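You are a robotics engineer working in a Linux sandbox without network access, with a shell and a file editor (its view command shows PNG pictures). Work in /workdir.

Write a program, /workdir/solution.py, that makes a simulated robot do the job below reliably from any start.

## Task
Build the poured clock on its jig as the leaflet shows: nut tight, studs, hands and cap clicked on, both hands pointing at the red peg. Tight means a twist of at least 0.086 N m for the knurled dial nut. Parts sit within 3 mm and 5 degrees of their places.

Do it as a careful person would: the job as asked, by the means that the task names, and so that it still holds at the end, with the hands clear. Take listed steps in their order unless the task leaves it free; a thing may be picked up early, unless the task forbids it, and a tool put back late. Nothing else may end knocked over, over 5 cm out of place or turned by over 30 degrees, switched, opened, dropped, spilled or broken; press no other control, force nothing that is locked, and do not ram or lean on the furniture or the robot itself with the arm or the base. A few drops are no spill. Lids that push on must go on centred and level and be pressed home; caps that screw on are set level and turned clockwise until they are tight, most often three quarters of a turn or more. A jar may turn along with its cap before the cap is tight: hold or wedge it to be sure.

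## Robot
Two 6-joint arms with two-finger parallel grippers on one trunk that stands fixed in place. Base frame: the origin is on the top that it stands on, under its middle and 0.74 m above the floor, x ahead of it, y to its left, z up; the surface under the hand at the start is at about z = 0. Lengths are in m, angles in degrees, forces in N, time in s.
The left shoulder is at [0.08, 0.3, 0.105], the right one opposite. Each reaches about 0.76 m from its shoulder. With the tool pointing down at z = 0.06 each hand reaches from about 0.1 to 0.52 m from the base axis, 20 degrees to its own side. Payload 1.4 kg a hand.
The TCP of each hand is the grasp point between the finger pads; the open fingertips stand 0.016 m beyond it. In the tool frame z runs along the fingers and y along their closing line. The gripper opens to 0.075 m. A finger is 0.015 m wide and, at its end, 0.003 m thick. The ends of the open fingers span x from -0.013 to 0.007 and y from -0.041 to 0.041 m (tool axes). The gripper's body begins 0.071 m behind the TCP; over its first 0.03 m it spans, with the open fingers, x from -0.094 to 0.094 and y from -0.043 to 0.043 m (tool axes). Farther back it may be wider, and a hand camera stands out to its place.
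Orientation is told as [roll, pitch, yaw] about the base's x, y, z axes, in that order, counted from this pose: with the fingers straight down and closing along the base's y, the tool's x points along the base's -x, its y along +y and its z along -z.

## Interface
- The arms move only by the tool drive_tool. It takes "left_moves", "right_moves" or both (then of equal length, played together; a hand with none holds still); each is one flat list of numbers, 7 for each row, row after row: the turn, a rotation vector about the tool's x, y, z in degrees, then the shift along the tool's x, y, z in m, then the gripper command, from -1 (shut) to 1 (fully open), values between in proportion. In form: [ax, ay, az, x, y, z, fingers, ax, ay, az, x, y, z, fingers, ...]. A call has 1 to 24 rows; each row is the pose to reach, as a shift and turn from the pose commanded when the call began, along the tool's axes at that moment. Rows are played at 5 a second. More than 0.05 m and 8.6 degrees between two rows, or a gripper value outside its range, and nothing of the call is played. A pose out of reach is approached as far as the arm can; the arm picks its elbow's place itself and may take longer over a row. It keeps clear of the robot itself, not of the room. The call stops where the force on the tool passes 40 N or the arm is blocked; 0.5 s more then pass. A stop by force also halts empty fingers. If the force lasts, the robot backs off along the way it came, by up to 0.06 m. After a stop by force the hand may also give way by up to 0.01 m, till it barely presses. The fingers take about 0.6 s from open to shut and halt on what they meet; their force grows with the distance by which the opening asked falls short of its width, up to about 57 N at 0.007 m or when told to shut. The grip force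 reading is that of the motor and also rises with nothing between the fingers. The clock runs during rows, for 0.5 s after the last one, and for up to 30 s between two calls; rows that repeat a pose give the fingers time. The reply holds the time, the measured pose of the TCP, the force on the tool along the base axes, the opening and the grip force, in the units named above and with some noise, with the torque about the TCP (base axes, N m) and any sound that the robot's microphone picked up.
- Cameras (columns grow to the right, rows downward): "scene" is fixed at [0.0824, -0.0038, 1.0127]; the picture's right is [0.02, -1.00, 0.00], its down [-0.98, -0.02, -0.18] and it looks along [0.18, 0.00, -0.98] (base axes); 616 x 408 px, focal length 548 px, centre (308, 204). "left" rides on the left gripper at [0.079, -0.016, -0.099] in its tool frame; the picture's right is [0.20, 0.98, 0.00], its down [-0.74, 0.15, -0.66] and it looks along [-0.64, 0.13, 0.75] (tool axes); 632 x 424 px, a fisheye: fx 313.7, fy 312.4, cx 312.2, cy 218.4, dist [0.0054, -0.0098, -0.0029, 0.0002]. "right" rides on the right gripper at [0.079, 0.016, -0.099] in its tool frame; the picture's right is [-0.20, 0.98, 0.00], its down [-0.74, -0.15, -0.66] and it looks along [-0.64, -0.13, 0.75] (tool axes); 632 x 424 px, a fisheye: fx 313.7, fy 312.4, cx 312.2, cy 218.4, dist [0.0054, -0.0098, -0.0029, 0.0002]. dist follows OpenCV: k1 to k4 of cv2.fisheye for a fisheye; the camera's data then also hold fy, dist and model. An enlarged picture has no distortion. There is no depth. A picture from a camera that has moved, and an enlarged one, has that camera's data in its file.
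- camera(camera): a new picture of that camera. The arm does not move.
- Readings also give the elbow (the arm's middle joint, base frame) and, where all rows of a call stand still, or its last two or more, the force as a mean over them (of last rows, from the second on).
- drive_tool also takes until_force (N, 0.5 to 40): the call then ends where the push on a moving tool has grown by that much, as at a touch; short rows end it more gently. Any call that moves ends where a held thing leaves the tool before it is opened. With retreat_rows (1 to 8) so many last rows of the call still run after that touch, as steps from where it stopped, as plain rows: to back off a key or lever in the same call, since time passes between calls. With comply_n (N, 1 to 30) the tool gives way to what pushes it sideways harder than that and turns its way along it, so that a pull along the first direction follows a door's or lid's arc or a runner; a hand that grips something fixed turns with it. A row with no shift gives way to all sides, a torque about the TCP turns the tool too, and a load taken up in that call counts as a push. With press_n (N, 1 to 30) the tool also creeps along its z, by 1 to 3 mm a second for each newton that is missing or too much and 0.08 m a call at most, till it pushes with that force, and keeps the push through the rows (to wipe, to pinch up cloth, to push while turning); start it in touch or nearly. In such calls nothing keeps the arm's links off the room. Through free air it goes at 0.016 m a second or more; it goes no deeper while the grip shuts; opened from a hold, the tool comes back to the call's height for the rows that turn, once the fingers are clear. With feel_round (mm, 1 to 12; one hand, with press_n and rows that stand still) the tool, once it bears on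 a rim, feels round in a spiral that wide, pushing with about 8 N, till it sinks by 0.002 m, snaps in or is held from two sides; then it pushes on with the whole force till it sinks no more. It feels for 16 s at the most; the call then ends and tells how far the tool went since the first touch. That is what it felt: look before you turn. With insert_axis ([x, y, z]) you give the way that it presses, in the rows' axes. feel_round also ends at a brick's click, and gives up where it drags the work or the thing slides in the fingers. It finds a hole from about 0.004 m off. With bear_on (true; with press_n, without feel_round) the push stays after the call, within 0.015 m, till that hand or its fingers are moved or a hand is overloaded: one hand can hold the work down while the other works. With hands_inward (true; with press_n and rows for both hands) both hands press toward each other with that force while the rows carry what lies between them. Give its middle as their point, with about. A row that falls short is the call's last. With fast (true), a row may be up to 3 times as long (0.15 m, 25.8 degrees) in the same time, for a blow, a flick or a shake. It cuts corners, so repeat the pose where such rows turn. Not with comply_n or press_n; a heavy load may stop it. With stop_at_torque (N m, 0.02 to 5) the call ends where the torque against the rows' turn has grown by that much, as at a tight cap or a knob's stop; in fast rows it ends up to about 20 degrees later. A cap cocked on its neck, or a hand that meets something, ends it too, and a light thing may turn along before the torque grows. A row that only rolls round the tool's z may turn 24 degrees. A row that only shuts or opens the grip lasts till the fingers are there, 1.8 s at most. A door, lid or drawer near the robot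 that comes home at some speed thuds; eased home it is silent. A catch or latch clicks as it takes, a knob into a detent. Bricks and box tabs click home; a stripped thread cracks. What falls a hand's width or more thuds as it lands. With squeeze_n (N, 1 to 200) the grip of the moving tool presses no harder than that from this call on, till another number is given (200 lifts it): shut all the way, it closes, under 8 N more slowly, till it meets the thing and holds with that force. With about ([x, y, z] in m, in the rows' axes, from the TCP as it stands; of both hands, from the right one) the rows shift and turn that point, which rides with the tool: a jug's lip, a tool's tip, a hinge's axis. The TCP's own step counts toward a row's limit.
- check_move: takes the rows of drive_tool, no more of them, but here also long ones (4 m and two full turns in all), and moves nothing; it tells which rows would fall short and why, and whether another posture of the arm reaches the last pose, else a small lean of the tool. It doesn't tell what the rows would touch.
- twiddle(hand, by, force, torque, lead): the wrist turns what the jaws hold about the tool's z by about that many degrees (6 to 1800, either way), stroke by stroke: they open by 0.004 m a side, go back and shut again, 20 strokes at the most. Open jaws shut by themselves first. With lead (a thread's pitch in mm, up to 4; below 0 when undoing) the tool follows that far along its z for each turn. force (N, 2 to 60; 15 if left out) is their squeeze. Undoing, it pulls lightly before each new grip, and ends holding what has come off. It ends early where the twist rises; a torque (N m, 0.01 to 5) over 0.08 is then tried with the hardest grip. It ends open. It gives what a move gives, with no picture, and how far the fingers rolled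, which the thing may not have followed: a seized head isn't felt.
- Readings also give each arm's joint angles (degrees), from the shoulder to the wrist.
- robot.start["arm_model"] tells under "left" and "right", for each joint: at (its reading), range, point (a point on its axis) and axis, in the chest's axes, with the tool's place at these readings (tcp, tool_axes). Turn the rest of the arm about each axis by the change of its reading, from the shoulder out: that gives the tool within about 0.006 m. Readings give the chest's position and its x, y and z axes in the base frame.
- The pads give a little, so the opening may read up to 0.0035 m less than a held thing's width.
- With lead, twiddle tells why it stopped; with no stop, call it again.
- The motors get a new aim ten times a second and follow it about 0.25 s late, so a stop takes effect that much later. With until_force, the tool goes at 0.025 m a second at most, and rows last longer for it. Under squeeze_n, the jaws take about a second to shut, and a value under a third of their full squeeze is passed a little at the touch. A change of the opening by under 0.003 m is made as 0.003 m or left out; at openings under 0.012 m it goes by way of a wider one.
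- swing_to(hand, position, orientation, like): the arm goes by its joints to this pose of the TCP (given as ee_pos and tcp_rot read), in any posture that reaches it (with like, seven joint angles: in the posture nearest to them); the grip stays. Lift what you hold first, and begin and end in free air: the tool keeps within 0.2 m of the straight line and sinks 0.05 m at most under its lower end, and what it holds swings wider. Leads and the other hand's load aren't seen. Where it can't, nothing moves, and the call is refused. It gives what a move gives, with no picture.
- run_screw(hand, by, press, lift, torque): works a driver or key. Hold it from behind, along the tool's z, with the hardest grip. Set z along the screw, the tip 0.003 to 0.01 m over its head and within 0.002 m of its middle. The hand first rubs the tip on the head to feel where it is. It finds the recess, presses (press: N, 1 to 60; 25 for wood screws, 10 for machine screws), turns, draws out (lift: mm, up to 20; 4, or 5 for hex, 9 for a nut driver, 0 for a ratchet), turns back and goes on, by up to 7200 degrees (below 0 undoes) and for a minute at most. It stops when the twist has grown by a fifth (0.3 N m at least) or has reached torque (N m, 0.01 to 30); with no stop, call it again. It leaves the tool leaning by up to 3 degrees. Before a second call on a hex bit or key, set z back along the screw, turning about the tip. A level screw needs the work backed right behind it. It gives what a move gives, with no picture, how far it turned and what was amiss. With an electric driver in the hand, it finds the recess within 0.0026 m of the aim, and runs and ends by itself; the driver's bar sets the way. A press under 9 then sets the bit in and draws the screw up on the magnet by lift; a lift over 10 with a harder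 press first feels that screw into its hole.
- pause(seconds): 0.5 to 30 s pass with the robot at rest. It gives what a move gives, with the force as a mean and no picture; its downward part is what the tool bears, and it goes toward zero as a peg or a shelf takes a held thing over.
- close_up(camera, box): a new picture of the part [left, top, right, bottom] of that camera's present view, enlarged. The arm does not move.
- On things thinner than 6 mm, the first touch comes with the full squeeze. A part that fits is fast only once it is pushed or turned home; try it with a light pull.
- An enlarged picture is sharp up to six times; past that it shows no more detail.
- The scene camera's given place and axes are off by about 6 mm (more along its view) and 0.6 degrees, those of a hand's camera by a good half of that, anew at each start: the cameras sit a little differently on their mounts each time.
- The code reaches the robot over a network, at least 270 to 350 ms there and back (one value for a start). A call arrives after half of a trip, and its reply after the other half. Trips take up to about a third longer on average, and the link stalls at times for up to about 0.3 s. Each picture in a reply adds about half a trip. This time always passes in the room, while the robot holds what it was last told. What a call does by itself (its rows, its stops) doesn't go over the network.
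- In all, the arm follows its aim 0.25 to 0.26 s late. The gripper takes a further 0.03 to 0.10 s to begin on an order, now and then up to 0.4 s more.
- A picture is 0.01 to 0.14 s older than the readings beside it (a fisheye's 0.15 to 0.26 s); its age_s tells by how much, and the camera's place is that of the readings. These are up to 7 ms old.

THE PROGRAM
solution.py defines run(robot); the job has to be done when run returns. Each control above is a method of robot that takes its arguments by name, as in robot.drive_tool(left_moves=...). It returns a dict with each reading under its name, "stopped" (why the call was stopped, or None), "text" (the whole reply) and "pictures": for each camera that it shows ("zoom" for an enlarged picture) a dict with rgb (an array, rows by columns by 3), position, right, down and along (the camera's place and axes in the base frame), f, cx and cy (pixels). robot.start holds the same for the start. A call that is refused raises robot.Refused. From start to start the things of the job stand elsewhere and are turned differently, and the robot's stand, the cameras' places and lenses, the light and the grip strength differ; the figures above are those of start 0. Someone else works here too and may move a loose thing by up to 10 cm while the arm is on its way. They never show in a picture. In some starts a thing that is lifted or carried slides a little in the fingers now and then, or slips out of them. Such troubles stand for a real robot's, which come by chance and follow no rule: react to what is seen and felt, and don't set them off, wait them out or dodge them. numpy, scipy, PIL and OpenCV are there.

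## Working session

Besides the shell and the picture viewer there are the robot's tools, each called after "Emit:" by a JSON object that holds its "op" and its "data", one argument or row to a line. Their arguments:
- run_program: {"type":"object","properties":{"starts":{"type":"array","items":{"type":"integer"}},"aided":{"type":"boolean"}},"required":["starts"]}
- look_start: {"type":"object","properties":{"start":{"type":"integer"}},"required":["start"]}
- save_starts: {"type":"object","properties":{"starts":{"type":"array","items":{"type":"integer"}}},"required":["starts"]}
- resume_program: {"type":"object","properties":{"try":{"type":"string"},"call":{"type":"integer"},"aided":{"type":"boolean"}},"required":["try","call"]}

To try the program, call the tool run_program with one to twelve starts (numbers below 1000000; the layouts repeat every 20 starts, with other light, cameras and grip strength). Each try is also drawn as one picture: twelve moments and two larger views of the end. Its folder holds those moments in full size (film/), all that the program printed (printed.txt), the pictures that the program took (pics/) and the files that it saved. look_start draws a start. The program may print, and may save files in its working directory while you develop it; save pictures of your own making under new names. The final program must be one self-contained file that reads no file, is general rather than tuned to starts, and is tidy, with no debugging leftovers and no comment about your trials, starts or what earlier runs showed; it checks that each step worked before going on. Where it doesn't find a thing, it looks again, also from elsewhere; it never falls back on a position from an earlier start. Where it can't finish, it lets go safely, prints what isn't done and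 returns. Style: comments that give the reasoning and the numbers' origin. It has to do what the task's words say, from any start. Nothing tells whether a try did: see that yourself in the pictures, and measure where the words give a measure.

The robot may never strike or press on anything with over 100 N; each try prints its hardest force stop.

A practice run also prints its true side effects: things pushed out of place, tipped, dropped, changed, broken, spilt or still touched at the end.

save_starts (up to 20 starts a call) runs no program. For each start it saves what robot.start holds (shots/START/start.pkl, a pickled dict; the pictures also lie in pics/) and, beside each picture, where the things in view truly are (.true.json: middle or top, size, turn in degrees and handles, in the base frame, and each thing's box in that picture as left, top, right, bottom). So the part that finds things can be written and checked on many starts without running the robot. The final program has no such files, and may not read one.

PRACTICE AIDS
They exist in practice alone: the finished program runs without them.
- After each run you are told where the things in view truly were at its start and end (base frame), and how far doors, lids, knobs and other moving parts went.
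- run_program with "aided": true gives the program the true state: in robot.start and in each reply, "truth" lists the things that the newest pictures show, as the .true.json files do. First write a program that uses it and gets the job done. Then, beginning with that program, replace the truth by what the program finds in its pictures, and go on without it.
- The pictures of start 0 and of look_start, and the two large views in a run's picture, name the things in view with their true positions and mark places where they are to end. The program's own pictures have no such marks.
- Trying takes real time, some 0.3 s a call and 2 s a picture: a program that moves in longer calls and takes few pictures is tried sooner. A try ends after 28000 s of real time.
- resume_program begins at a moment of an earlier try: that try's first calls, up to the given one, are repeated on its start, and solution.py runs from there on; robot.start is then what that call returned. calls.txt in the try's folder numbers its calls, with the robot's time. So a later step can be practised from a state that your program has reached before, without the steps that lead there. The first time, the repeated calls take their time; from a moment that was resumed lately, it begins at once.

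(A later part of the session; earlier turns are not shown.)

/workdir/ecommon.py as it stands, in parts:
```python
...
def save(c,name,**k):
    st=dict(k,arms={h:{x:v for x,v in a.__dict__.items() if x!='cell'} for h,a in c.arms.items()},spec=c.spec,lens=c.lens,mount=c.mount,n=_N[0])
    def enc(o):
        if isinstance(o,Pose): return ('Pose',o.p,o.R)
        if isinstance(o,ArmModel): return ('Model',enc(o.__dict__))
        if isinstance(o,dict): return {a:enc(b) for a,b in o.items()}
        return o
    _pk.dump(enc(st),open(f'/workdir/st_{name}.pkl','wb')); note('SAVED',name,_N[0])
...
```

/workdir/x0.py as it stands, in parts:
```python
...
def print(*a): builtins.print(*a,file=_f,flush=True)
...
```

Emit:
{"op": "run_program", "data": {
  "starts": [101,102,103,104,105,106]
}}

```text
start 101: the program ran to its end; ended at 2026 s after 917 calls; force stops 0; side effects: none; picture: runs/081_start101/film.png
truly, at the start (base frame, m): clock jig middle [0.312, -0.053, 0.023], turned -90.0 degrees; clock movement middle [0.323, -0.222, 0.036], turned -113.0 degrees; rubber washer middle [0.307, -0.303, 0.018], turned -90.0 degrees; poured clock face middle [0.328, 0.25, 0.034], turned -108.0 degrees; knurled dial nut middle [0.249, -0.406, 0.013], turned 7.0 degrees; hour stud middle [0.247, -0.208, 0.02], turned -90.0 degrees; hour stud middle [0.247, -0.25, 0.02], turned -90.0 degrees; hour stud middle [0.152, -0.271, 0.007], turned 89.0 degrees; hour stud middle [0.27, -0.341, 0.016], turned 59.0 degrees; short hour hand middle [0.391, -0.303, 0.02], turned -90.0 degrees; long minute hand middle [0.377, -0.358, 0.02], turned -90.0 degrees; centre cap middle [0.27, -0.443, 0.005], turned -121.0 degrees; clock parts board middle [0.327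, -0.303, 0.011], turned -90.0 degrees; clock face board middle [0.328, 0.25, 0.016], turned -108.0 degrees; purple t-shirt middle [0.568, 0.347, 0.035], its own corners (two of the hem, then the upper outer ends) [[0.649, 0.342, 0.002], [0.573, 0.324, 0.001], [0.552, 0.445, 0.001], [0.629, 0.274, 0.003]], the middle of its top edge [0.476, 0.4, 0.002], 17% lying open; pair of blue shorts middle [0.583, -0.484, 0.034], its own corners (two of the hem, then the upper outer ends) [[0.629, -0.494, 0.001], [0.62, -0.365, 0.001], [0.516, -0.366, 0.006], [0.49, -0.514, 0.002]], the middle of its top edge [0.563, -0.408, 0.001], 18% lying open
truly, at the end (base frame, m): clock jig middle [0.312, -0.053, 0.023], turned -90.0 degrees; clock movement middle [0.311, -0.052, 0.045], turned 0.0 degrees; poured clock face middle [0.312, -0.052, 0.04], turned -90.0 degrees; knurled dial nut middle [0.311, -0.052, 0.047], turned 70.0 degrees; hour stud middle [0.312, 0.008, 0.046], turned -74.0 degrees; hour stud middle [0.372, -0.052, 0.046], turned -90.0 degrees; hour stud middle [0.311, -0.112, 0.046], turned 174.0 degrees; hour stud middle [0.252, -0.051, 0.046], turned 109.0 degrees; short hour hand middle [0.33, -0.052, 0.056], turned -91.0 degrees; long minute hand middle [0.341, -0.053, 0.064], turned -91.0 degrees; centre cap middle [0.311, -0.052, 0.073], turned 13.0 degrees; clock parts board middle [0.327, -0.303, 0.011], turned -90.0 degrees; clock face board middle [0.328, 0.25, 0.016], turned -108.0 degrees; purple t-shirt middle [0.568, 0.347, 0.035], its own corners (two of the hem, then the upper outer ends) [[0.649, 0.342, 0.002], [0.573, 0.324, 0.001], [0.552, 0.445, 0.001], [0.629, 0.274, 0.003]], the middle of its top edge [0.476, 0.4, 0.002], 17% lying open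; pair of blue shorts middle [0.583, -0.484, 0.034], its own corners (two of the hem, then the upper outer ends) [[0.629, -0.494, 0.001], [0.62, -0.365, 0.001], [0.516, -0.366, 0.006], [0.49, -0.514, 0.002]], the middle of its top edge [0.563, -0.408, 0.001], 18% lying open
The clock is built.

start 102: the program ran to its end; ended at 1684 s after 647 calls; force stops 0; side effects: none; picture: runs/081_start102/film.png
truly, at the start (base frame, m): clock jig middle [0.327, -0.029, 0.023], turned 94.0 degrees; clock movement middle [0.357, -0.171, 0.036], turned -90.0 degrees; rubber washer middle [0.307, -0.253, 0.018], turned -90.0 degrees; poured clock face middle [0.316, 0.258, 0.034], turned -109.0 degrees; knurled dial nut middle [0.234, -0.344, 0.013], turned -153.0 degrees; hour stud middle [0.287, -0.175, 0.016], turned 162.0 degrees; hour stud middle [0.247, -0.2, 0.02], turned -90.0 degrees; hour stud middle [0.269, -0.281, 0.016], turned -32.0 degrees; hour stud middle [0.244, -0.314, 0.016], turned 6.0 degrees; short hour hand middle [0.391, -0.253, 0.02], turned -90.0 degrees; long minute hand middle [0.377, -0.308, 0.02], turned -90.0 degrees; centre cap middle [0.329, -0.409, 0.005], turned -14.0 degrees; clock parts board middle [0.327, -0.253, 0.011], turned -90.0 degrees; clock face board middle [0.316, 0.258, 0.016], turned -109.0 degrees; purple t-shirt middle [0.568, 0.397, 0.035], its own corners (two of the hem, then the upper outer ends) [[0.649, 0.392, 0.002], [0.573, 0.374, 0.001], [0.552, 0.495, 0.001], [0.629, 0.324, 0.003]], the middle of its top edge [0.476, 0.45, 0.002], 17% lying open; pair of blue shorts middle [0.583, -0.434, 0.034], its own corners (two of the hem, then the upper outer ends) [[0.629, -0.444, 0.001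], [0.62, -0.315, 0.001], [0.516, -0.316, 0.006], [0.49, -0.464, 0.002]], the middle of its top edge [0.563, -0.358, 0.001], 18% lying open
truly, at the end (base frame, m): clock jig middle [0.327, -0.029, 0.023], turned 93.0 degrees; clock movement middle [0.326, -0.029, 0.045], turned 3.0 degrees; poured clock face middle [0.326, -0.029, 0.04], turned 94.0 degrees; knurled dial nut middle [0.326, -0.029, 0.047], turned -178.0 degrees; hour stud middle [0.386, -0.024, 0.046], turned 161.0 degrees; hour stud middle [0.33, -0.089, 0.046], turned -93.0 degrees; hour stud middle [0.266, -0.034, 0.046], turned 16.0 degrees; hour stud middle [0.321, 0.031, 0.046], turned -103.0 degrees; short hour hand middle [0.307, -0.031, 0.056], turned 95.0 degrees; long minute hand middle [0.296, -0.031, 0.064], turned 93.0 degrees; centre cap middle [0.326, -0.029, 0.073], turned 35.0 degrees; clock face board middle [0.316, 0.258, 0.016], turned -109.0 degrees; clock parts board middle [0.327, -0.253, 0.011], turned -90.0 degrees; purple t-shirt middle [0.568, 0.397, 0.035], its own corners (two of the hem, then the upper outer ends) [[0.649, 0.392, 0.002], [0.573, 0.374, 0.001], [0.552, 0.495, 0.001], [0.629, 0.324, 0.003]], the middle of its top edge [0.476, 0.45, 0.002], 17% lying open; pair of blue shorts middle [0.583, -0.434, 0.034], its own corners (two of the hem, then the upper outer ends) [[0.629, -0.444, 0.001], [0.62, -0.315, 0.001], [0.516, -0.316, 0.006], [0.49, -0.464, 0.002]], the middle of its top edge [0.563, -0.358, 0.001], 18% lying open
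The clock is built.

start 103: the program ran to its end; ended at 1824 s after 704 calls; force stops 0; side effects: none; picture: runs/081_start103/film.png
truly, at the start (base frame, m): clock jig middle [0.312, -0.003, 0.023], turned -90.0 degrees; clock movement middle [0.256, -0.409, 0.032], turned 171.0 degrees; rubber washer middle [0.307, -0.253, 0.018], turned -90.0 degrees; poured clock face middle [0.301, 0.237, 0.034], turned -102.0 degrees; knurled dial nut middle [0.252, -0.338, 0.013], turned -90.0 degrees; hour stud middle [0.285, -0.175, 0.016], turned -2.0 degrees; hour stud middle [0.247, -0.2, 0.02], turned -90.0 degrees; hour stud middle [0.247, -0.242, 0.02], turned -90.0 degrees; hour stud middle [0.247, -0.284, 0.02], turned -90.0 degrees; short hour hand middle [0.391, -0.253, 0.02], turned -90.0 degrees; long minute hand middle [0.377, -0.308, 0.02], turned -90.0 degrees; centre cap middle [0.318, -0.417, 0.006], turned 6.0 degrees; clock parts board middle [0.327, -0.253, 0.011], turned -90.0 degrees; clock face board middle [0.301, 0.237, 0.016], turned -102.0 degrees; purple t-shirt middle [0.568, 0.397, 0.035], its own corners (two of the hem, then the upper outer ends) [[0.649, 0.392, 0.002], [0.573, 0.374, 0.001], [0.552, 0.495, 0.001], [0.629, 0.324, 0.003]], the middle of its top edge [0.476, 0.45, 0.002], 17% lying open; pair of blue shorts middle [0.583, -0.434, 0.034], its own corners (two of the hem, then the upper outer ends) [[0.629, -0.444, 0.001], [0.62, -0.315, 0.001], [0.516, -0.316, 0.006], [0.49, -0.464, 0.002]], the middle of its top edge [0.563, -0.358, 0.001], 18% lying open
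truly, at the end (base frame, m): clock jig middle [0.312, -0.003, 0.023], turned -90.0 degrees; clock movement middle [0.311, -0.003, 0.045], turned -90.0 degrees; poured clock face middle [0.311, -0.002, 0.04], turned -90.0 degrees; knurled dial nut middle [0.311, -0.003, 0.047], turned -29.0 degrees; hour stud middle [0.311, -0.062, 0.046], turned 12.0 degrees; hour stud middle [0.251, -0.002, 0.046], turned -58.0 degrees; hour stud middle [0.311, 0.058, 0.046], turned -30.0 degrees; hour stud middle [0.371, -0.003, 0.046], turned -13.0 degrees; short hour hand middle [0.331, -0.004, 0.056], turned -91.0 degrees; long minute hand middle [0.342, -0.004, 0.064], turned -91.0 degrees; centre cap middle [0.311, -0.003, 0.073], turned 153.0 degrees; clock parts board middle [0.327, -0.253, 0.011], turned -90.0 degrees; clock face board middle [0.301, 0.237, 0.016], turned -102.0 degrees; purple t-shirt middle [0.568, 0.397, 0.035], its own corners (two of the hem, then the upper outer ends) [[0.649, 0.392, 0.002], [0.573, 0.374, 0.001], [0.552, 0.495, 0.001], [0.629, 0.324, 0.003]], the middle of its top edge [0.476, 0.45, 0.002], 17% lying open; pair of blue shorts middle [0.583, -0.434, 0.034], its own corners (two of the hem, then the upper outer ends) [[0.629, -0.444, 0.001], [0.62, -0.315, 0.001], [0.516, -0.316, 0.006], [0.49, -0.464, 0.002]], the middle of its top edge [0.563, -0.358, 0.001], 18% lying open
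The clock is built.

start 104: the program ran to its end; ended at 3427 s after 1868 calls; force stops 0; side effects: none; picture: runs/081_start104/film.png
truly, at the start (base frame, m): clock jig middle [0.262, 0.097, 0.023], turned -90.0 degrees; clock movement middle [0.336, -0.074, 0.036], turned -82.0 degrees; rubber washer middle [0.257, -0.153, 0.018], turned -90.0 degrees; poured clock face middle [0.261, 0.364, 0.034], turned -113.0 degrees; knurled dial nut middle [0.202, -0.238, 0.013], turned -90.0 degrees; hour stud middle [0.119, -0.049, 0.007], turned -98.0 degrees; hour stud middle [0.221, -0.111, 0.016], turned -95.0 degrees; hour stud middle [0.197, -0.142, 0.02], turned -90.0 degrees; hour stud middle [0.205, -0.216, 0.016], turned -2.0 degrees; short hour hand middle [0.341, -0.153, 0.02], turned -90.0 degrees; long minute hand middle [0.327, -0.208, 0.02], turned -90.0 degrees; centre cap middle [0.266, -0.316, 0.005], turned -65.0 degrees; pair of blue shorts middle [0.533, -0.334, 0.034], its own corners (two of the hem, then the upper outer ends) [[0.579, -0.344, 0.001], [0.57, -0.215, 0.001], [0.466, -0.216, 0.006], [0.44, -0.364, 0.002]], the middle of its top edge [0.513, -0.258, 0.001], 18% lying open; clock face board middle [0.261, 0.364, 0.016], turned -113.0 degrees; clock leaflet middle [0.529, 0.126, 0.133], turned -93.0 degrees; clock parts board middle [0.277, -0.153, 0.011], turned -90.0 degrees
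truly, at the end (base frame, m): clock jig middle [0.262, 0.097, 0.023], turned -90.0 degrees; poured clock face middle [0.261, 0.097, 0.04], turned -90.0 degrees; knurled dial nut middle [0.262, 0.097, 0.047], turned -120.0 degrees; hour stud middle [0.204, -0.145, 0.024], turned 79.0 degrees; hour stud middle [0.321, 0.096, 0.046], turned -52.0 degrees; hour stud middle [0.261, 0.157, 0.046], turned -74.0 degrees; hour stud middle [0.201, 0.097, 0.046], turned -146.0 degrees; short hour hand middle [0.341, -0.153, 0.02], turned -90.0 degrees; long minute hand middle [0.327, -0.208, 0.02], turned -90.0 degrees; centre cap middle [0.266, -0.316, 0.005], turned -65.0 degrees; clock face board middle [0.261, 0.364, 0.016], turned -113.0 degrees; clock parts board middle [0.277, -0.153, 0.011], turned -90.0 degrees; purple t-shirt middle [0.518, 0.497, 0.035], its own corners (two of the hem, then the upper outer ends) [[0.599, 0.492, 0.002], [0.523, 0.474, 0.001], [0.502, 0.595, 0.001], [0.579, 0.424, 0.003]], the middle of its top edge [0.426, 0.55, 0.002], 17% lying open; pair of blue shorts middle [0.533, -0.334, 0.034], its own corners (two of the hem, then the upper outer ends) [[0.579, -0.344, 0.001], [0.57, -0.215, 0.001], [0.466, -0.216, 0.006], [0.44, -0.364, 0.002]], the middle of its top edge [0.513, -0.258, 0.001], 18% lying open; clock leaflet middle [0.529, 0.126, 0.133], turned -93.0 degrees
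Stopped: the stud is nowhere to be seen. Not done: stud 4 clicked in; hour hand clicked on, pointing at the peg; minute hand clicked on, pointing at the peg; cap clicked on, with both hands still at the peg.

start 105: the program ran to its end; ended at 1439 s after 571 calls; force stops 0; side effects: none; picture: runs/081_start105/film.png
truly, at the start (base frame, m): clock jig middle [0.312, -0.053, 0.023], turned -90.0 degrees; clock movement middle [0.319, -0.225, 0.036], turned -2.0 degrees; rubber washer middle [0.312, -0.306, 0.018], turned -93.0 degrees; poured clock face middle [0.327, 0.168, 0.034], turned -85.0 degrees; knurled dial nut middle [0.253, -0.388, 0.013], turned -93.0 degrees; hour stud middle [0.256, -0.208, 0.02], turned -93.0 degrees; hour stud middle [0.254, -0.25, 0.02], turned -93.0 degrees; hour stud middle [0.252, -0.292, 0.02], turned -93.0 degrees; hour stud middle [0.294, -0.368, 0.016], turned -75.0 degrees; short hour hand middle [0.396, -0.309, 0.02], turned -93.0 degrees; long minute hand middle [0.38, -0.364, 0.02], turned -93.0 degrees; centre cap middle [0.308, -0.4, 0.014], turned -93.0 degrees; clock parts board middle [0.332, -0.306, 0.011], turned -93.0 degrees; clock face board middle [0.327, 0.168, 0.016], turned -85.0 degrees; purple t-shirt middle [0.568, 0.347, 0.035], its own corners (two of the hem, then the upper outer ends) [[0.649, 0.342, 0.002], [0.573, 0.324, 0.001], [0.552, 0.445, 0.001], [0.629, 0.274, 0.003]], the middle of its top edge [0.476, 0.4, 0.002], 17% lying open; pair of blue shorts middle [0.583, -0.484, 0.034], its own corners (two of the hem, then the upper outer ends) [[0.629, -0.494, 0.001], [0.62, -0.365, 0.001], [0.516, -0.366, 0.006], [0.49, -0.514, 0.002]], the middle of its top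 edge [0.563, -0.408, 0.001], 18% lying open
truly, at the end (base frame, m): clock jig middle [0.312, -0.053, 0.023], turned -90.0 degrees; clock movement middle [0.312, -0.053, 0.045], turned 89.0 degrees; poured clock face middle [0.312, -0.054, 0.04], turned -91.0 degrees; knurled dial nut middle [0.312, -0.053, 0.047], turned -50.0 degrees; hour stud middle [0.252, -0.053, 0.046], turned -75.0 degrees; hour stud middle [0.312, 0.006, 0.046], turned -34.0 degrees; hour stud middle [0.372, -0.054, 0.046], turned -32.0 degrees; hour stud middle [0.311, -0.114, 0.046], turned -30.0 degrees; short hour hand middle [0.331, -0.053, 0.056], turned -91.0 degrees; long minute hand middle [0.342, -0.053, 0.064], turned -91.0 degrees; centre cap middle [0.312, -0.053, 0.073], turned -31.0 degrees; clock parts board middle [0.332, -0.306, 0.011], turned -93.0 degrees; clock face board middle [0.327, 0.168, 0.016], turned -85.0 degrees; purple t-shirt middle [0.568, 0.347, 0.035], its own corners (two of the hem, then the upper outer ends) [[0.649, 0.342, 0.002], [0.573, 0.324, 0.001], [0.552, 0.445, 0.001], [0.629, 0.274, 0.003]], the middle of its top edge [0.476, 0.4, 0.002], 17% lying open; pair of blue shorts middle [0.583, -0.484, 0.034], its own corners (two of the hem, then the upper outer ends) [[0.629, -0.494, 0.001], [0.62, -0.365, 0.001], [0.516, -0.366, 0.006], [0.49, -0.514, 0.002]], the middle of its top edge [0.563, -0.408, 0.001], 18% lying open
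The clock is built.

start 106: the program ran to its end; ended at 1514 s after 574 calls; force stops 0; side effects: none; picture: runs/081_start106/film.png
truly, at the start (base frame, m): clock jig middle [0.312, -0.003, 0.023], turned -90.0 degrees; clock movement middle [0.369, -0.418, 0.027], turned -15.0 degrees; rubber washer middle [0.307, -0.253, 0.018], turned -90.0 degrees; poured clock face middle [0.308, 0.227, 0.034], turned -99.0 degrees; knurled dial nut middle [0.252, -0.338, 0.013], turned -90.0 degrees; hour stud middle [0.247, -0.158, 0.02], turned -90.0 degrees; hour stud middle [0.247, -0.2, 0.02], turned -90.0 degrees; hour stud middle [0.247, -0.242, 0.02], turned -90.0 degrees; hour stud middle [0.247, -0.284, 0.02], turned -90.0 degrees; short hour hand middle [0.391, -0.253, 0.02], turned -90.0 degrees; long minute hand middle [0.377, -0.308, 0.02], turned -90.0 degrees; centre cap middle [0.291, -0.302, 0.014], turned 52.0 degrees; clock parts board middle [0.327, -0.253, 0.011], turned -90.0 degrees; clock face board middle [0.308, 0.227, 0.016], turned -99.0 degrees; purple t-shirt middle [0.568, 0.397, 0.035], its own corners (two of the hem, then the upper outer ends) [[0.649, 0.392, 0.002], [0.573, 0.374, 0.001], [0.552, 0.495, 0.001], [0.629, 0.324, 0.003]], the middle of its top edge [0.476, 0.45, 0.002], 17% lying open; pair of blue shorts middle [0.583, -0.434, 0.034], its own corners (two of the hem, then the upper outer ends) [[0.629, -0.444, 0.001], [0.62, -0.315, 0.001], [0.516, -0.316, 0.006], [0.49, -0.464, 0.002]], the middle of its top edge [0.563, -0.358, 0.001], 18% lying open
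truly, at the end (base frame, m): clock jig middle [0.312, -0.003, 0.023], turned -90.0 degrees; poured clock face middle [0.312, -0.002, 0.04], turned -91.0 degrees; knurled dial nut middle [0.312, -0.003, 0.047], turned -28.0 degrees; hour stud middle [0.311, -0.062, 0.046], turned -87.0 degrees; hour stud middle [0.252, -0.002, 0.046], turned -60.0 degrees; hour stud middle [0.372, -0.003, 0.046], turned -26.0 degrees; hour stud middle [0.313, 0.058, 0.046], turned -18.0 degrees; short hour hand middle [0.332, -0.003, 0.056], turned -91.0 degrees; long minute hand middle [0.343, -0.003, 0.064], turned -91.0 degrees; centre cap middle [0.312, -0.003, 0.073], turned 95.0 degrees; clock parts board middle [0.327, -0.253, 0.011], turned -90.0 degrees; clock face board middle [0.308, 0.227, 0.016], turned -99.0 degrees; purple t-shirt middle [0.568, 0.397, 0.035], its own corners (two of the hem, then the upper outer ends) [[0.649, 0.392, 0.002], [0.573, 0.374, 0.001], [0.552, 0.495, 0.001], [0.629, 0.324, 0.003]], the middle of its top edge [0.476, 0.45, 0.002], 17% lying open; pair of blue shorts middle [0.583, -0.434, 0.034], its own corners (two of the hem, then the upper outer ends) [[0.629, -0.444, 0.001], [0.62, -0.315, 0.001], [0.516, -0.316, 0.006], [0.49, -0.464, 0.002]], the middle of its top edge [0.563, -0.358, 0.001], 18% lying open
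The clock is built.
```

```bash
cd /workdir && python3 - <<'E'
import glob,os,sys
from PIL import Image,ImageDraw
run='081_start104'
calls=[l.split() for l in open(f'runs/{run}/calls.txt')]
pics=sorted(glob.glob(f'runs/{run}/pics/*.png'),key=lambda f:int(os.path.basename(f).split('_')[0])); pics=[f for f in pics if int(os.path.basename(f).split('_')[0])>0]
taken=[c for c in calls if c[3] in('camera','close_up')]
s='';last=None;n=0
for c in calls[330:]:
    k={'check_move':'k','drive_tool':'d','close_up':'Z','camera':'C'}.get(c[3],'?')
    if k==last: n+=1
    else:
        if last: s+=last+(str(n) if n>1 else '')+(f'@{int(c[0])-1}' if last=='Z' else '')+' '
        last,n=k,1
import re
print(re.sub(r'(C d\d? ){5,}','SURVEY ',s))
sel=[(c[0],p) for c,p in zip(taken,pics) if 430<=int(c[0]) and c[3]=='close_up'][:80]
W=Image.new('RGB',(1600,160*((len(sel)+9)//10)))
for k,(n,f) in enumerate(sel):
    im=Image.open(f).convert('RGB').resize((160,160)); ImageDraw.Draw(im).text((3,3),f'{n} {os.path.basename(f)[:-9]}',fill='red'); W.paste(im,(k%10*160,k//10*160))
W.save('v/a.png')
E
```

```text
d45 Z@376 d7 k2 d Z@387 k d Z@390 k d Z@393 k5 d3 Z@402 d3 Z@406 d Z@408 d2 Z@411 d Z@413 d15 Z@429 d16 Z@446 k d2 Z@450 k d Z@453 k3 d2 Z@459 d3 Z@463 d Z@465 d2 Z@468 d Z@470 d15 Z@486 k d2 Z@490 k d Z@493 k12 d3 Z@509 d3 Z@513 d Z@515 d8 k d2 Z@527 k d Z@530 k2 d2 Z@535 d3 Z@539 d Z@541 d2 Z@544 d10 Z@555 d2 k d Z@560 k d Z@563 d2 k d2 Z@569 k3 d Z@574 k16 d3 Z@594 d10 k d2 Z@608 k d Z@611 k19 d2 Z@633 d3 Z@637 d Z@639 d7 k d2 Z@650 k d Z@653 d2 k121 d Z@778 k122 d Z@902 d2 k23 d Z@929 k33 d2 Z@965 k d Z@968 k d Z@971 k d Z@974 k d Z@977 d2 k d Z@982 k d Z@985 d3 SURVEY k d Z@1067 k d Z@1070 d2 k d Z@1075 k d Z@1078 k121 d Z@1201 k122 d2 k8 d Z@1335 k21 d2 Z@1359 k d Z@1362 k d Z@1365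 k d Z@1368 k d Z@1371 d2 k d2 Z@1377 k d Z@1380 k d Z@1383 k d Z@1386 d3 SURVEY k d Z@1468 k d Z@1471 d2 k d Z@1476 k d Z@1479 k121 d Z@1602 k122 d2 k d Z@1729 k d Z@1732 k8 d Z@1742 k21 d2 Z@1766 k d2 Z@1770 k d Z@1773 k d Z@1776 k d Z@1779 d2 k d Z@1784 k d Z@1787 d3 SURVEY C 
```

View /workdir/v/a.png

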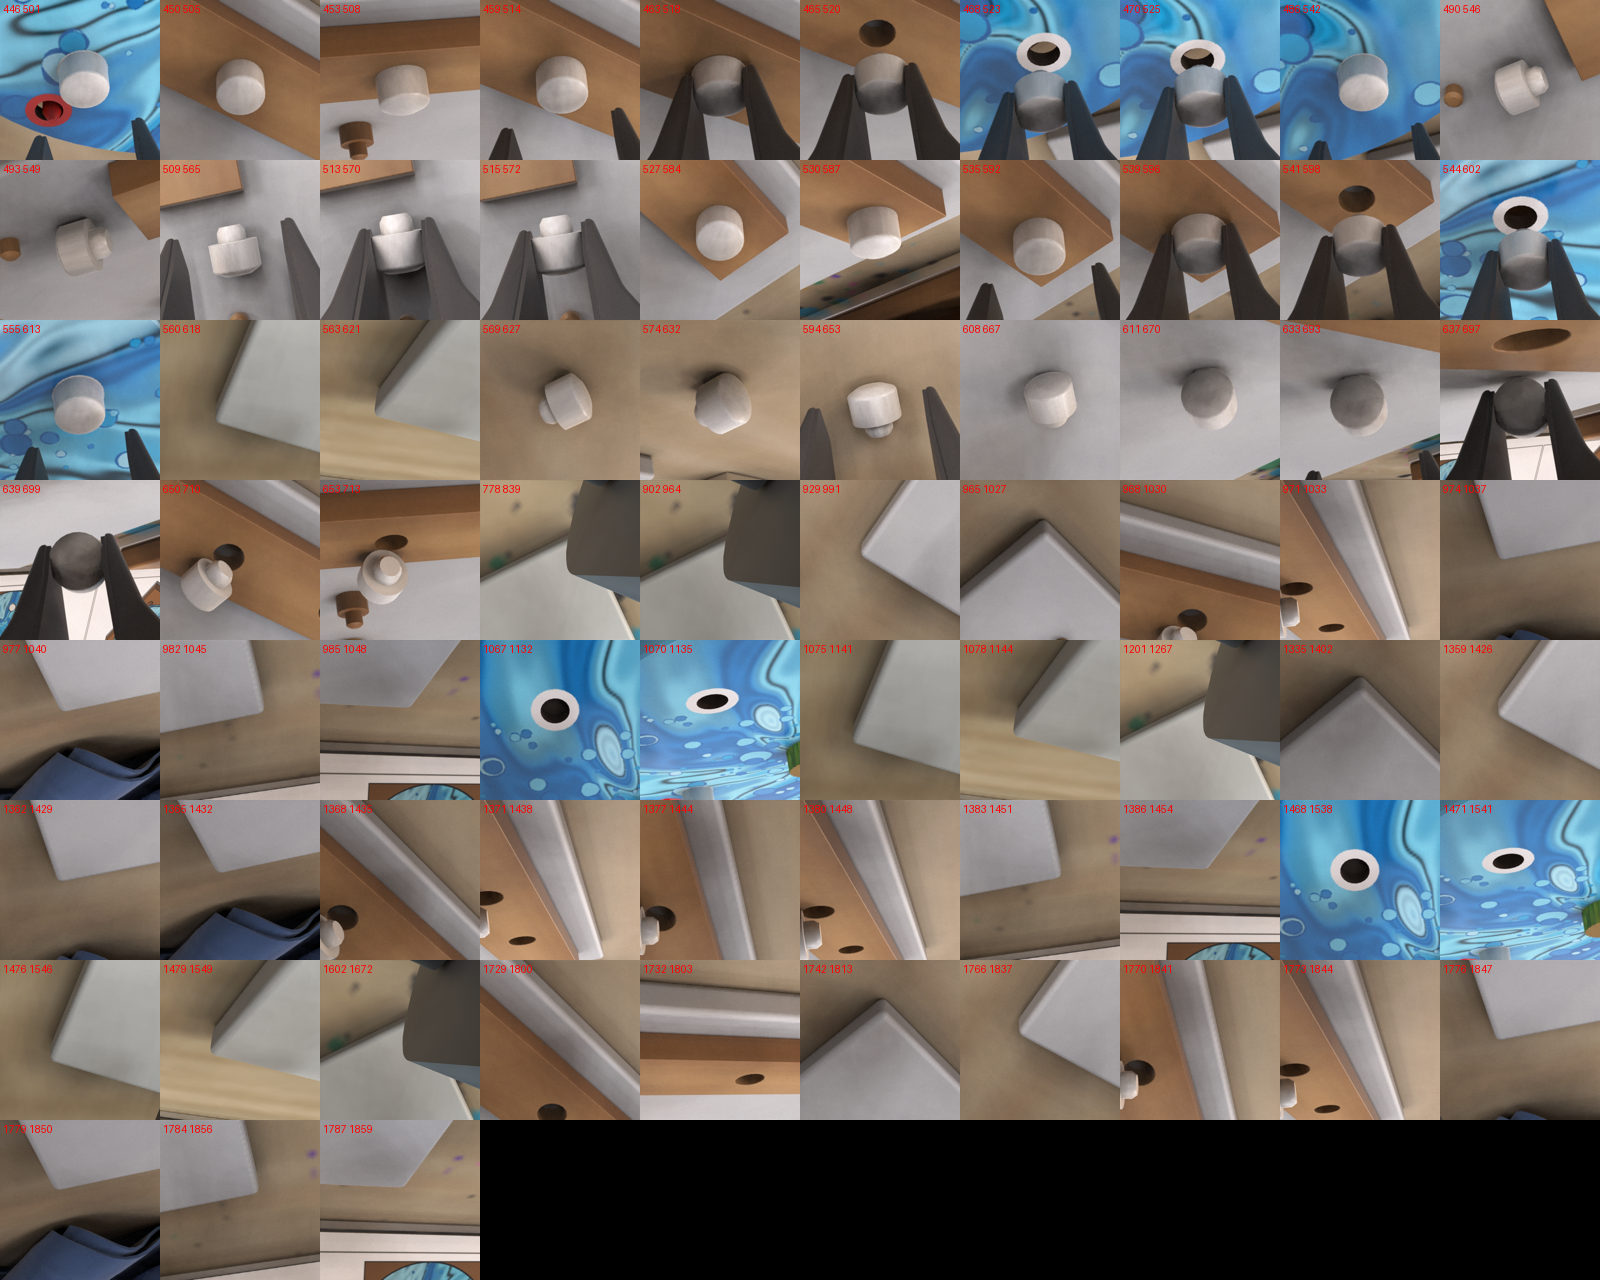

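```bash
cd /workdir && sed -n 10,42p solution.py | grep -n "=" ; sed -n 119,235p solution.py; sed -n 309,335p solution.py; sed -n 404,422p solution.py; sed -n 598,619p solution.py; sed -n 837,918p solution.py; grep -n "^SEEN\|^CHANCE\|^FAR_REACHES" solution.py; nproc
```

```text
12:MM = 0.001
13:UP = np.array([0.0, 0.0, 1.0])
14:HANDS = ("right", "left")
29:FAILURES = Trouble, ValueError, cv2.error  # the last two come from a picture or a fit that holds nothing of use
class Picture:
    """A picture with its lens and the pose of its camera (columns: right, down, along)."""

    def __init__(self, data):
        self.rgb = data["rgb"]
        axes = np.column_stack([data["right"], data["down"], data["along"]])
        self.given = Pose(data["position"], Rotation.from_matrix(axes).as_matrix())
        self.pose = self.given
        self.focal = np.array([data["f"], data.get("fy", data["f"])])
        self.centre = np.array([data["cx"], data["cy"]])
        self.dist = np.array(data["dist"]) if data.get("model") == "fisheye" else None
        self.size = np.array(self.rgb.shape[1::-1])

    def _stretch(self, angle):
        return 1 + sum(k * angle ** (2 * i + 2) for i, k in enumerate(self.dist))

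    def pixels_of(self, v):
        """Pixels of directions in the camera's axes."""
        if self.dist is None:
            return self.centre + self.focal * v[..., :2] / np.maximum(v[..., 2:], 1e-4)
        off_axis = np.linalg.norm(v[..., :2], axis=-1, keepdims=True)
        angle = np.minimum(np.arctan2(off_axis, v[..., 2:]), 1.5)
        return self.centre + self.focal * angle * self._stretch(angle) * unit(v[..., :2])

    def project(self, points):
        return self.pixels_of(self.pose.inv() @ points)

    def rays(self, pixels):
        """Unit directions, in the camera's axes, of pixels."""
        v = (np.asarray(pixels, float) - self.centre) / self.focal
        if self.dist is None:
            return unit(np.concatenate([v, np.ones_like(v[..., :1])], -1))
        angle = bent = np.linalg.norm(v, axis=-1, keepdims=True)
        for _ in range(6):
            angle = bent / self._stretch(angle)
        return np.concatenate([np.sin(angle) * unit(v), np.cos(angle)], -1)

    def inside(self, pixels, margin=0):
        return np.all((pixels >= margin) & (pixels <= self.size - 1 - margin), axis=-1)


def sample(image, pixels):
    """Bilinear values of an image at an (n, m, 2) array of pixels."""
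    return cv2.remap(image, np.asarray(pixels, np.float32), None, cv2.INTER_LINEAR, borderMode=cv2.BORDER_REPLICATE)


# ---------------------------------------------------------------- arm model

JOINTS = [0, 1, 3, 4, 5, 6]  # the third of the seven readings is no joint on these arms

# Layout of an arm's error vector, and how large each kind is expected to be.
OFFSET, SAG, BASE_TURN, BASE_SHIFT, MOUNT_TURN, MOUNT_SHIFT = (
    slice(0, 6), slice(6, 12), slice(12, 15), slice(15, 18), slice(18, 21), slice(21, 24))
ERROR_SPREAD = np.r_[[2.5] * 6, 0.001, 0.05, 0.1, 0.2, 0.2, 0.2, 1.0, 1.0, 0.01, [15 * MM] * 3, [0.3] * 3, [5 * MM] * 3]
ERROR_MEAN = np.r_[[0.0] * 6, 0.0, 0.04, 0.08, 0.4, 0.5, 0.4, [0.0] * 12]


class ArmModel:
    """Kinematics of one arm, and the errors between its motors' readings and its true pose."""

    def __init__(self, spec, chest):
        self.axis = unit(np.array(spec["axis"])[JOINTS]) @ chest.R.T
        self.point = chest @ np.array(spec["point"])[JOINTS]
        self.home = np.array(spec["at"])[JOINTS]
        self.low, self.high = np.array(spec["range"])[JOINTS].T
        self.tool = chest @ Pose(spec["tcp"], Rotation.from_matrix(np.transpose(spec["tool_axes"])).as_matrix())
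        self.errors = ERROR_MEAN.copy()

    def chain(self, q):
        """Axes, axis points and tool pose at the readings q."""
        turns = turn(self.axis * (q - self.home)[:, None])
        moved, axes, points = Pose(), [], []
        for axis, point, R in zip(self.axis, self.point, turns):
            axes.append(moved.R @ axis)
            points.append(moved @ point)
            moved = moved @ Pose(point - R @ point, R)
        return np.array(axes), np.array(points), moved @ self.tool

    def correction(self, q, errors=None):
        """The small motion that takes the tool from where it is read to where it is."""
        errors = self.errors if errors is None else errors
        axes, points, tool = self.chain(q)
        # Rough link masses (kg); only the shape of the load matters, as the sag per N m is fitted.
        masses = [(1, 1.3, points[1:3].mean(0)), (2, 0.9, points[2:4].mean(0)), (3, 0.4, points[3:5].mean(0)),
                  (5, 1.0, tool @ [-0.043, 0, -0.11])]
        load = np.zeros(6)
        for last, mass, middle in masses:
            load[:last + 1] += np.sum(np.cross(middle - points, -9.8 * mass * UP) * axes, 1)[:last + 1]
        total = about(points[0], errors[BASE_TURN]).moved(errors[BASE_SHIFT])
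        for point, R in zip(points, turn(axes * (errors[OFFSET] + errors[SAG] * load)[:, None])):
            total = total @ Pose(point - R @ point, R)
        return total

    def camera(self, q, given, errors=None):
        """True pose of the hand camera from its given one."""
        errors = self.errors if errors is None else errors
        return self.correction(q, errors) @ given @ Pose(errors[MOUNT_SHIFT], turn(errors[MOUNT_TURN]))

    def solve(self, pose, q):
        """Readings that put the read tool at pose (Newton's method from q, limits ignored), or None."""
        q = np.array(q, float)
        for _ in range(40):
            axes, points, tool = self.chain(q)
            miss = np.r_[pose.p - tool.p, 0.2 * np.radians(turn_of(pose.R @ tool.R.T))]
            if length(miss) < 0.05 * MM:
                return q
            jacobian = np.c_[np.cross(axes, tool.p - points), 0.2 * axes].T
            step = np.degrees(np.linalg.solve(jacobian.T @ jacobian + 1e-6 * np.eye(6), jacobian.T @ miss))
            q += step / max(1.0, np.abs(step).max() / 20)
        return None

    def slack(self, q):
        """Degrees left to the nearest joint limit."""
        return -np.inf if q is None else float(np.minimum(q - self.low, self.high - q).min())


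# ---------------------------------------------------------------- self-calibration
def adjust_bundle(pictures, models, tracks):
    """Fit both arms' errors so that the pictures agree on the points they share, with the table at z = 0.

    Each picture may also lie a little off the model, as the joints have play.
    Returns the median miss in pixels.
    """
    track, shot, ray = tracks
    count, n, k = track.max() + 1, len(pictures), len(ERROR_MEAN)
    spread = np.r_[np.tile(ERROR_SPREAD, 2), np.tile([0.07, 0.07, 0.15, 0.5 * MM, 0.5 * MM, 0.3 * MM], n)]
    mean = np.r_[np.tile(ERROR_MEAN, 2), np.zeros(6 * n)]
    state = np.zeros(len(spread))  # in units of the spread

    def cameras():
        """Poses, and their derivatives (turn in radians, shift) by the state."""
        values, poses, slope = mean + state * spread, [], np.zeros((n, 6, len(state)))
        for i, picture in enumerate(pictures):
            first, own = k * HANDS.index(picture.hand), slice(2 * k + 6 * i, 2 * k + 6 * i + 6)
            errors, model = values[first:first + k], models[picture.hand]
            pose = model.camera(picture.q, picture.given, errors)
            if i not in slopes:
                nudged = [model.camera(picture.q, picture.given, errors + d) for d in np.diag(0.01 * ERROR_SPREAD)]
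                slopes[i] = 100 * np.array([np.r_[np.radians(turn_of(c.R @ pose.R.T)), c.p - pose.p] for c in nudged]).T
            slope[i, :, first:first + k] = slopes[i]
            slope[i, :, own] = np.diag(np.r_[np.radians(spread[own][:3]), spread[own][3:]])
            poses.append(Pose(pose.p + values[own][3:], turn(values[own][:3]) @ pose.R))
        return np.array([c.R for c in poses]), np.array([c.p for c in poses]), slope

class Arm:
    """One arm, worked in true poses: the calibration is applied on the way to and from the robot."""

    def __init__(self, cell, hand):
        self.cell, self.hand = cell, hand
        start = cell.robot.start
        chest = Pose(start["chest position"], np.transpose(start["chest axes"]))
        self.model = ArmModel(cell.spec[hand], chest)
        self.side = 1 if hand == "left" else -1
        self.opening = FULL_OPENING  # as last commanded
        self.fix = Pose()  # from the calibrated tool frame to the frame of the fingers as the camera sees them
        self.bias = np.zeros(3)  # what the TCP's reading lacks
        self.lens = start["pictures"][hand]
        self.mount = self.read_pose.inv() @ Picture(self.lens).given  # its camera in the read tool frame
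        self.aim = None  # the read pose last asked for; None where the robot has taken the measured one instead
        self.load = None  # what the fingers hold
        self.mask = self.table = None  # the pixels of its camera that show the room, and the table's tint in them
        self.blocked = []  # poses that the arm has failed to get to
        self.make_up = 0.0  # the part of the last move's miss that the next one makes up
    def _placed(self, data):
        picture = Picture(data)
        picture.hand, picture.q, picture.read = self.hand, self.q, self.read_pose
        picture.pose = self.model.camera(picture.q, picture.given)
        picture.tool, picture.opening = picture.pose @ self.eye.inv(), self.width
        return picture

    def picture(self):
        return self._placed(self.cell.call("camera", camera=self.hand)["pictures"][self.hand])

    def close_up(self, points, margin=0.01):
        """An enlarged picture that shows the points with a margin (m) round them."""
        view, points = Picture(self.lens), np.atleast_2d(points)
        view.pose = self.pose @ self.eye
        pixels = view.project(points)
        pad = margin * view.focal[0] / np.linalg.norm(points - view.pose.p, axis=1).min()
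        middle, half = (pixels.min(0) + pixels.max(0)) / 2, max(np.ptp(pixels, axis=0).max() / 2 + pad, 45)
        half = min(half, view.size[1] / 2 - 1)
        middle = np.clip(middle, half, view.size - 1 - half)
        box = [int(v) for v in np.r_[middle - half, middle + half]]
        return self._placed(self.cell.call("close_up", camera=self.hand, box=box)["pictures"]["zoom"])

def nudged(pose, change):
    """A pose turned about its own origin (degrees) and shifted (mm), both along the base axes."""
    return Pose(pose.p + change[3:] * MM, turn(change[:3]) @ pose.R)


CHANCE = 0.2  # the score that an outline can get where there is no such thing
SEEN = 0.3  # the score from which a thing counts as seen


def search(edges, shape, poses, reach, hidden_by=(), rise=0.0):
    """Try each pose shifted in the picture by up to reach; returns the best place of each, likeliest first.

    rise: how unsure the height is, compared with the level place.
    """
    picture, found = edges.picture, []
    for pose in poses:
        _, pixels, normals = edges.outline(shape, pose, hidden_by)
        if len(pixels) < 12:
            continue
        thinned = slice(None, None, max(len(pixels) // 120, 1))
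        middle = picture.project(pose.p)
        radius = reach * picture.focal[0] / length(pose.p - picture.pose.p)
        step = max(int(round(radius / 22)), 2)
        grid = np.arange(-(radius // step), radius // step + 1) * step
        shifts = np.stack(np.meshgrid(grid, grid), -1).reshape(-1, 2)
        shifts = shifts[np.linalg.norm(shifts, axis=1) <= radius]
        scores = edges.scores(pixels[thinned], normals[thinned], shifts, step * 0.8)
        ray = picture.pose.R @ picture.rays(middle + shifts[scores.argmax()])
        weighted = flat(ray * (rise ** 2 + 1e-4), ray[2])
        place = picture.pose.p + ray * (weighted @ (pose.p - picture.pose.p)) / (weighted @ ray)
        found.append(((scores.max() - CHANCE / 2) * len(pixels), Pose(place, pose.R)))
    return [pose for _, pose in sorted(found, key=lambda entry: -entry[0])]


FAR_REACHES = (40, 30, 20, 14, 9, 6, 4, 3, 2.5)  # pixels within which an edge is sought, round after round


def refine(views, shape, pose, spread, hidden_by=(), reaches=FAR_REACHES[4:], frame=np.eye(3)):
    """Least squares of a shape's pose on the edges of one or more pictures; returns (score, pose).

    spread: how far the pose may be off, in degrees about and mm along the axes of frame.
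    """
    basis = np.vstack([np.c_[frame, 0 * frame], np.c_[0 * frame, frame]]) * np.array(spread, float)
    first, state = pose, np.zeros(6)
    for reach in reaches:
        rows = []
        for edges in views:
            points, pixels, normals = edges.outline(shape, pose, hidden_by)
            if len(points) < 6:
                continue
            offsets, weights = edges.offsets(pixels, normals, reach)
            motions = [np.radians(np.cross(b[:3], points - pose.p)) + b[3:] * MM for b in basis.T]
            slope = [100 * np.sum((edges.picture.project(points + 0.01 * m) - pixels) * normals, 1) for m in motions]
            rows.append(np.c_[np.transpose(slope), offsets, weights])
        if not rows:
            return 0.0, pose
        rows, step = np.vstack(rows), np.zeros(6)
        slope, offsets, weights = rows[:, :6], rows[:, 6], rows[:, 7]
        for _ in range(6):
            # Neighbouring points err together, so each counts as if good to 2 pixels only.
            trust = weights / (1 + ((offsets - slope @ step) / (0.3 * reach)) ** 2) ** 2 / 2.0 ** 2
            step = np.linalg.solve(slope.T * trust @ slope + np.eye(6), slope.T * trust @ offsets - state)
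        state += step
        pose = nudged(first, basis @ state)
    outlines = [(edges, *edges.outline(shape, pose, hidden_by)[1:]) for edges in views]
    total = sum(len(pixels) * edges.scores(pixels, normals, np.zeros((1, 2)), 0.7)[0]
                for edges, pixels, normals in outlines if len(pixels))
    return float(total / max(sum(len(pixels) for _, pixels, _ in outlines), 12)), pose


def explained(edges, shape, score, pose, hidden_by):
    """How much edge a fit explains. The score alone would take a stud with its stem up for an upright one."""
    return (score - CHANCE) * len(edges.outline(shape, pose, hidden_by)[1])


def fit(edges, shape, poses, reach, spread, hidden_by=()):
    """The best (score, pose) of a shape in one picture, starting from rough poses that are good to reach."""
    starts = search(edges, shape, poses, reach, hidden_by, spread[5] / spread[3])
    fits = [refine([edges], shape, pose, spread, hidden_by) for pose in starts[:5]]
    return max(fits, key=lambda entry: explained(edges, shape, *entry, hidden_by), default=(0.0, poses[0]))


842:CHANCE = 0.2  # the score that an outline can get where there is no such thing
843:SEEN = 0.3  # the score from which a thing counts as seen
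871:FAR_REACHES = (40, 30, 20, 14, 9, 6, 4, 3, 2.5)  # pixels within which an edge is sought, round after round
2
```

Emit:
{"op": "save_starts", "data": {
  "starts": [104]
}}

```text
shots/104: start.pkl, pics/000_scene.true.json, pics/000_right.true.json, pics/000_left.true.json
```

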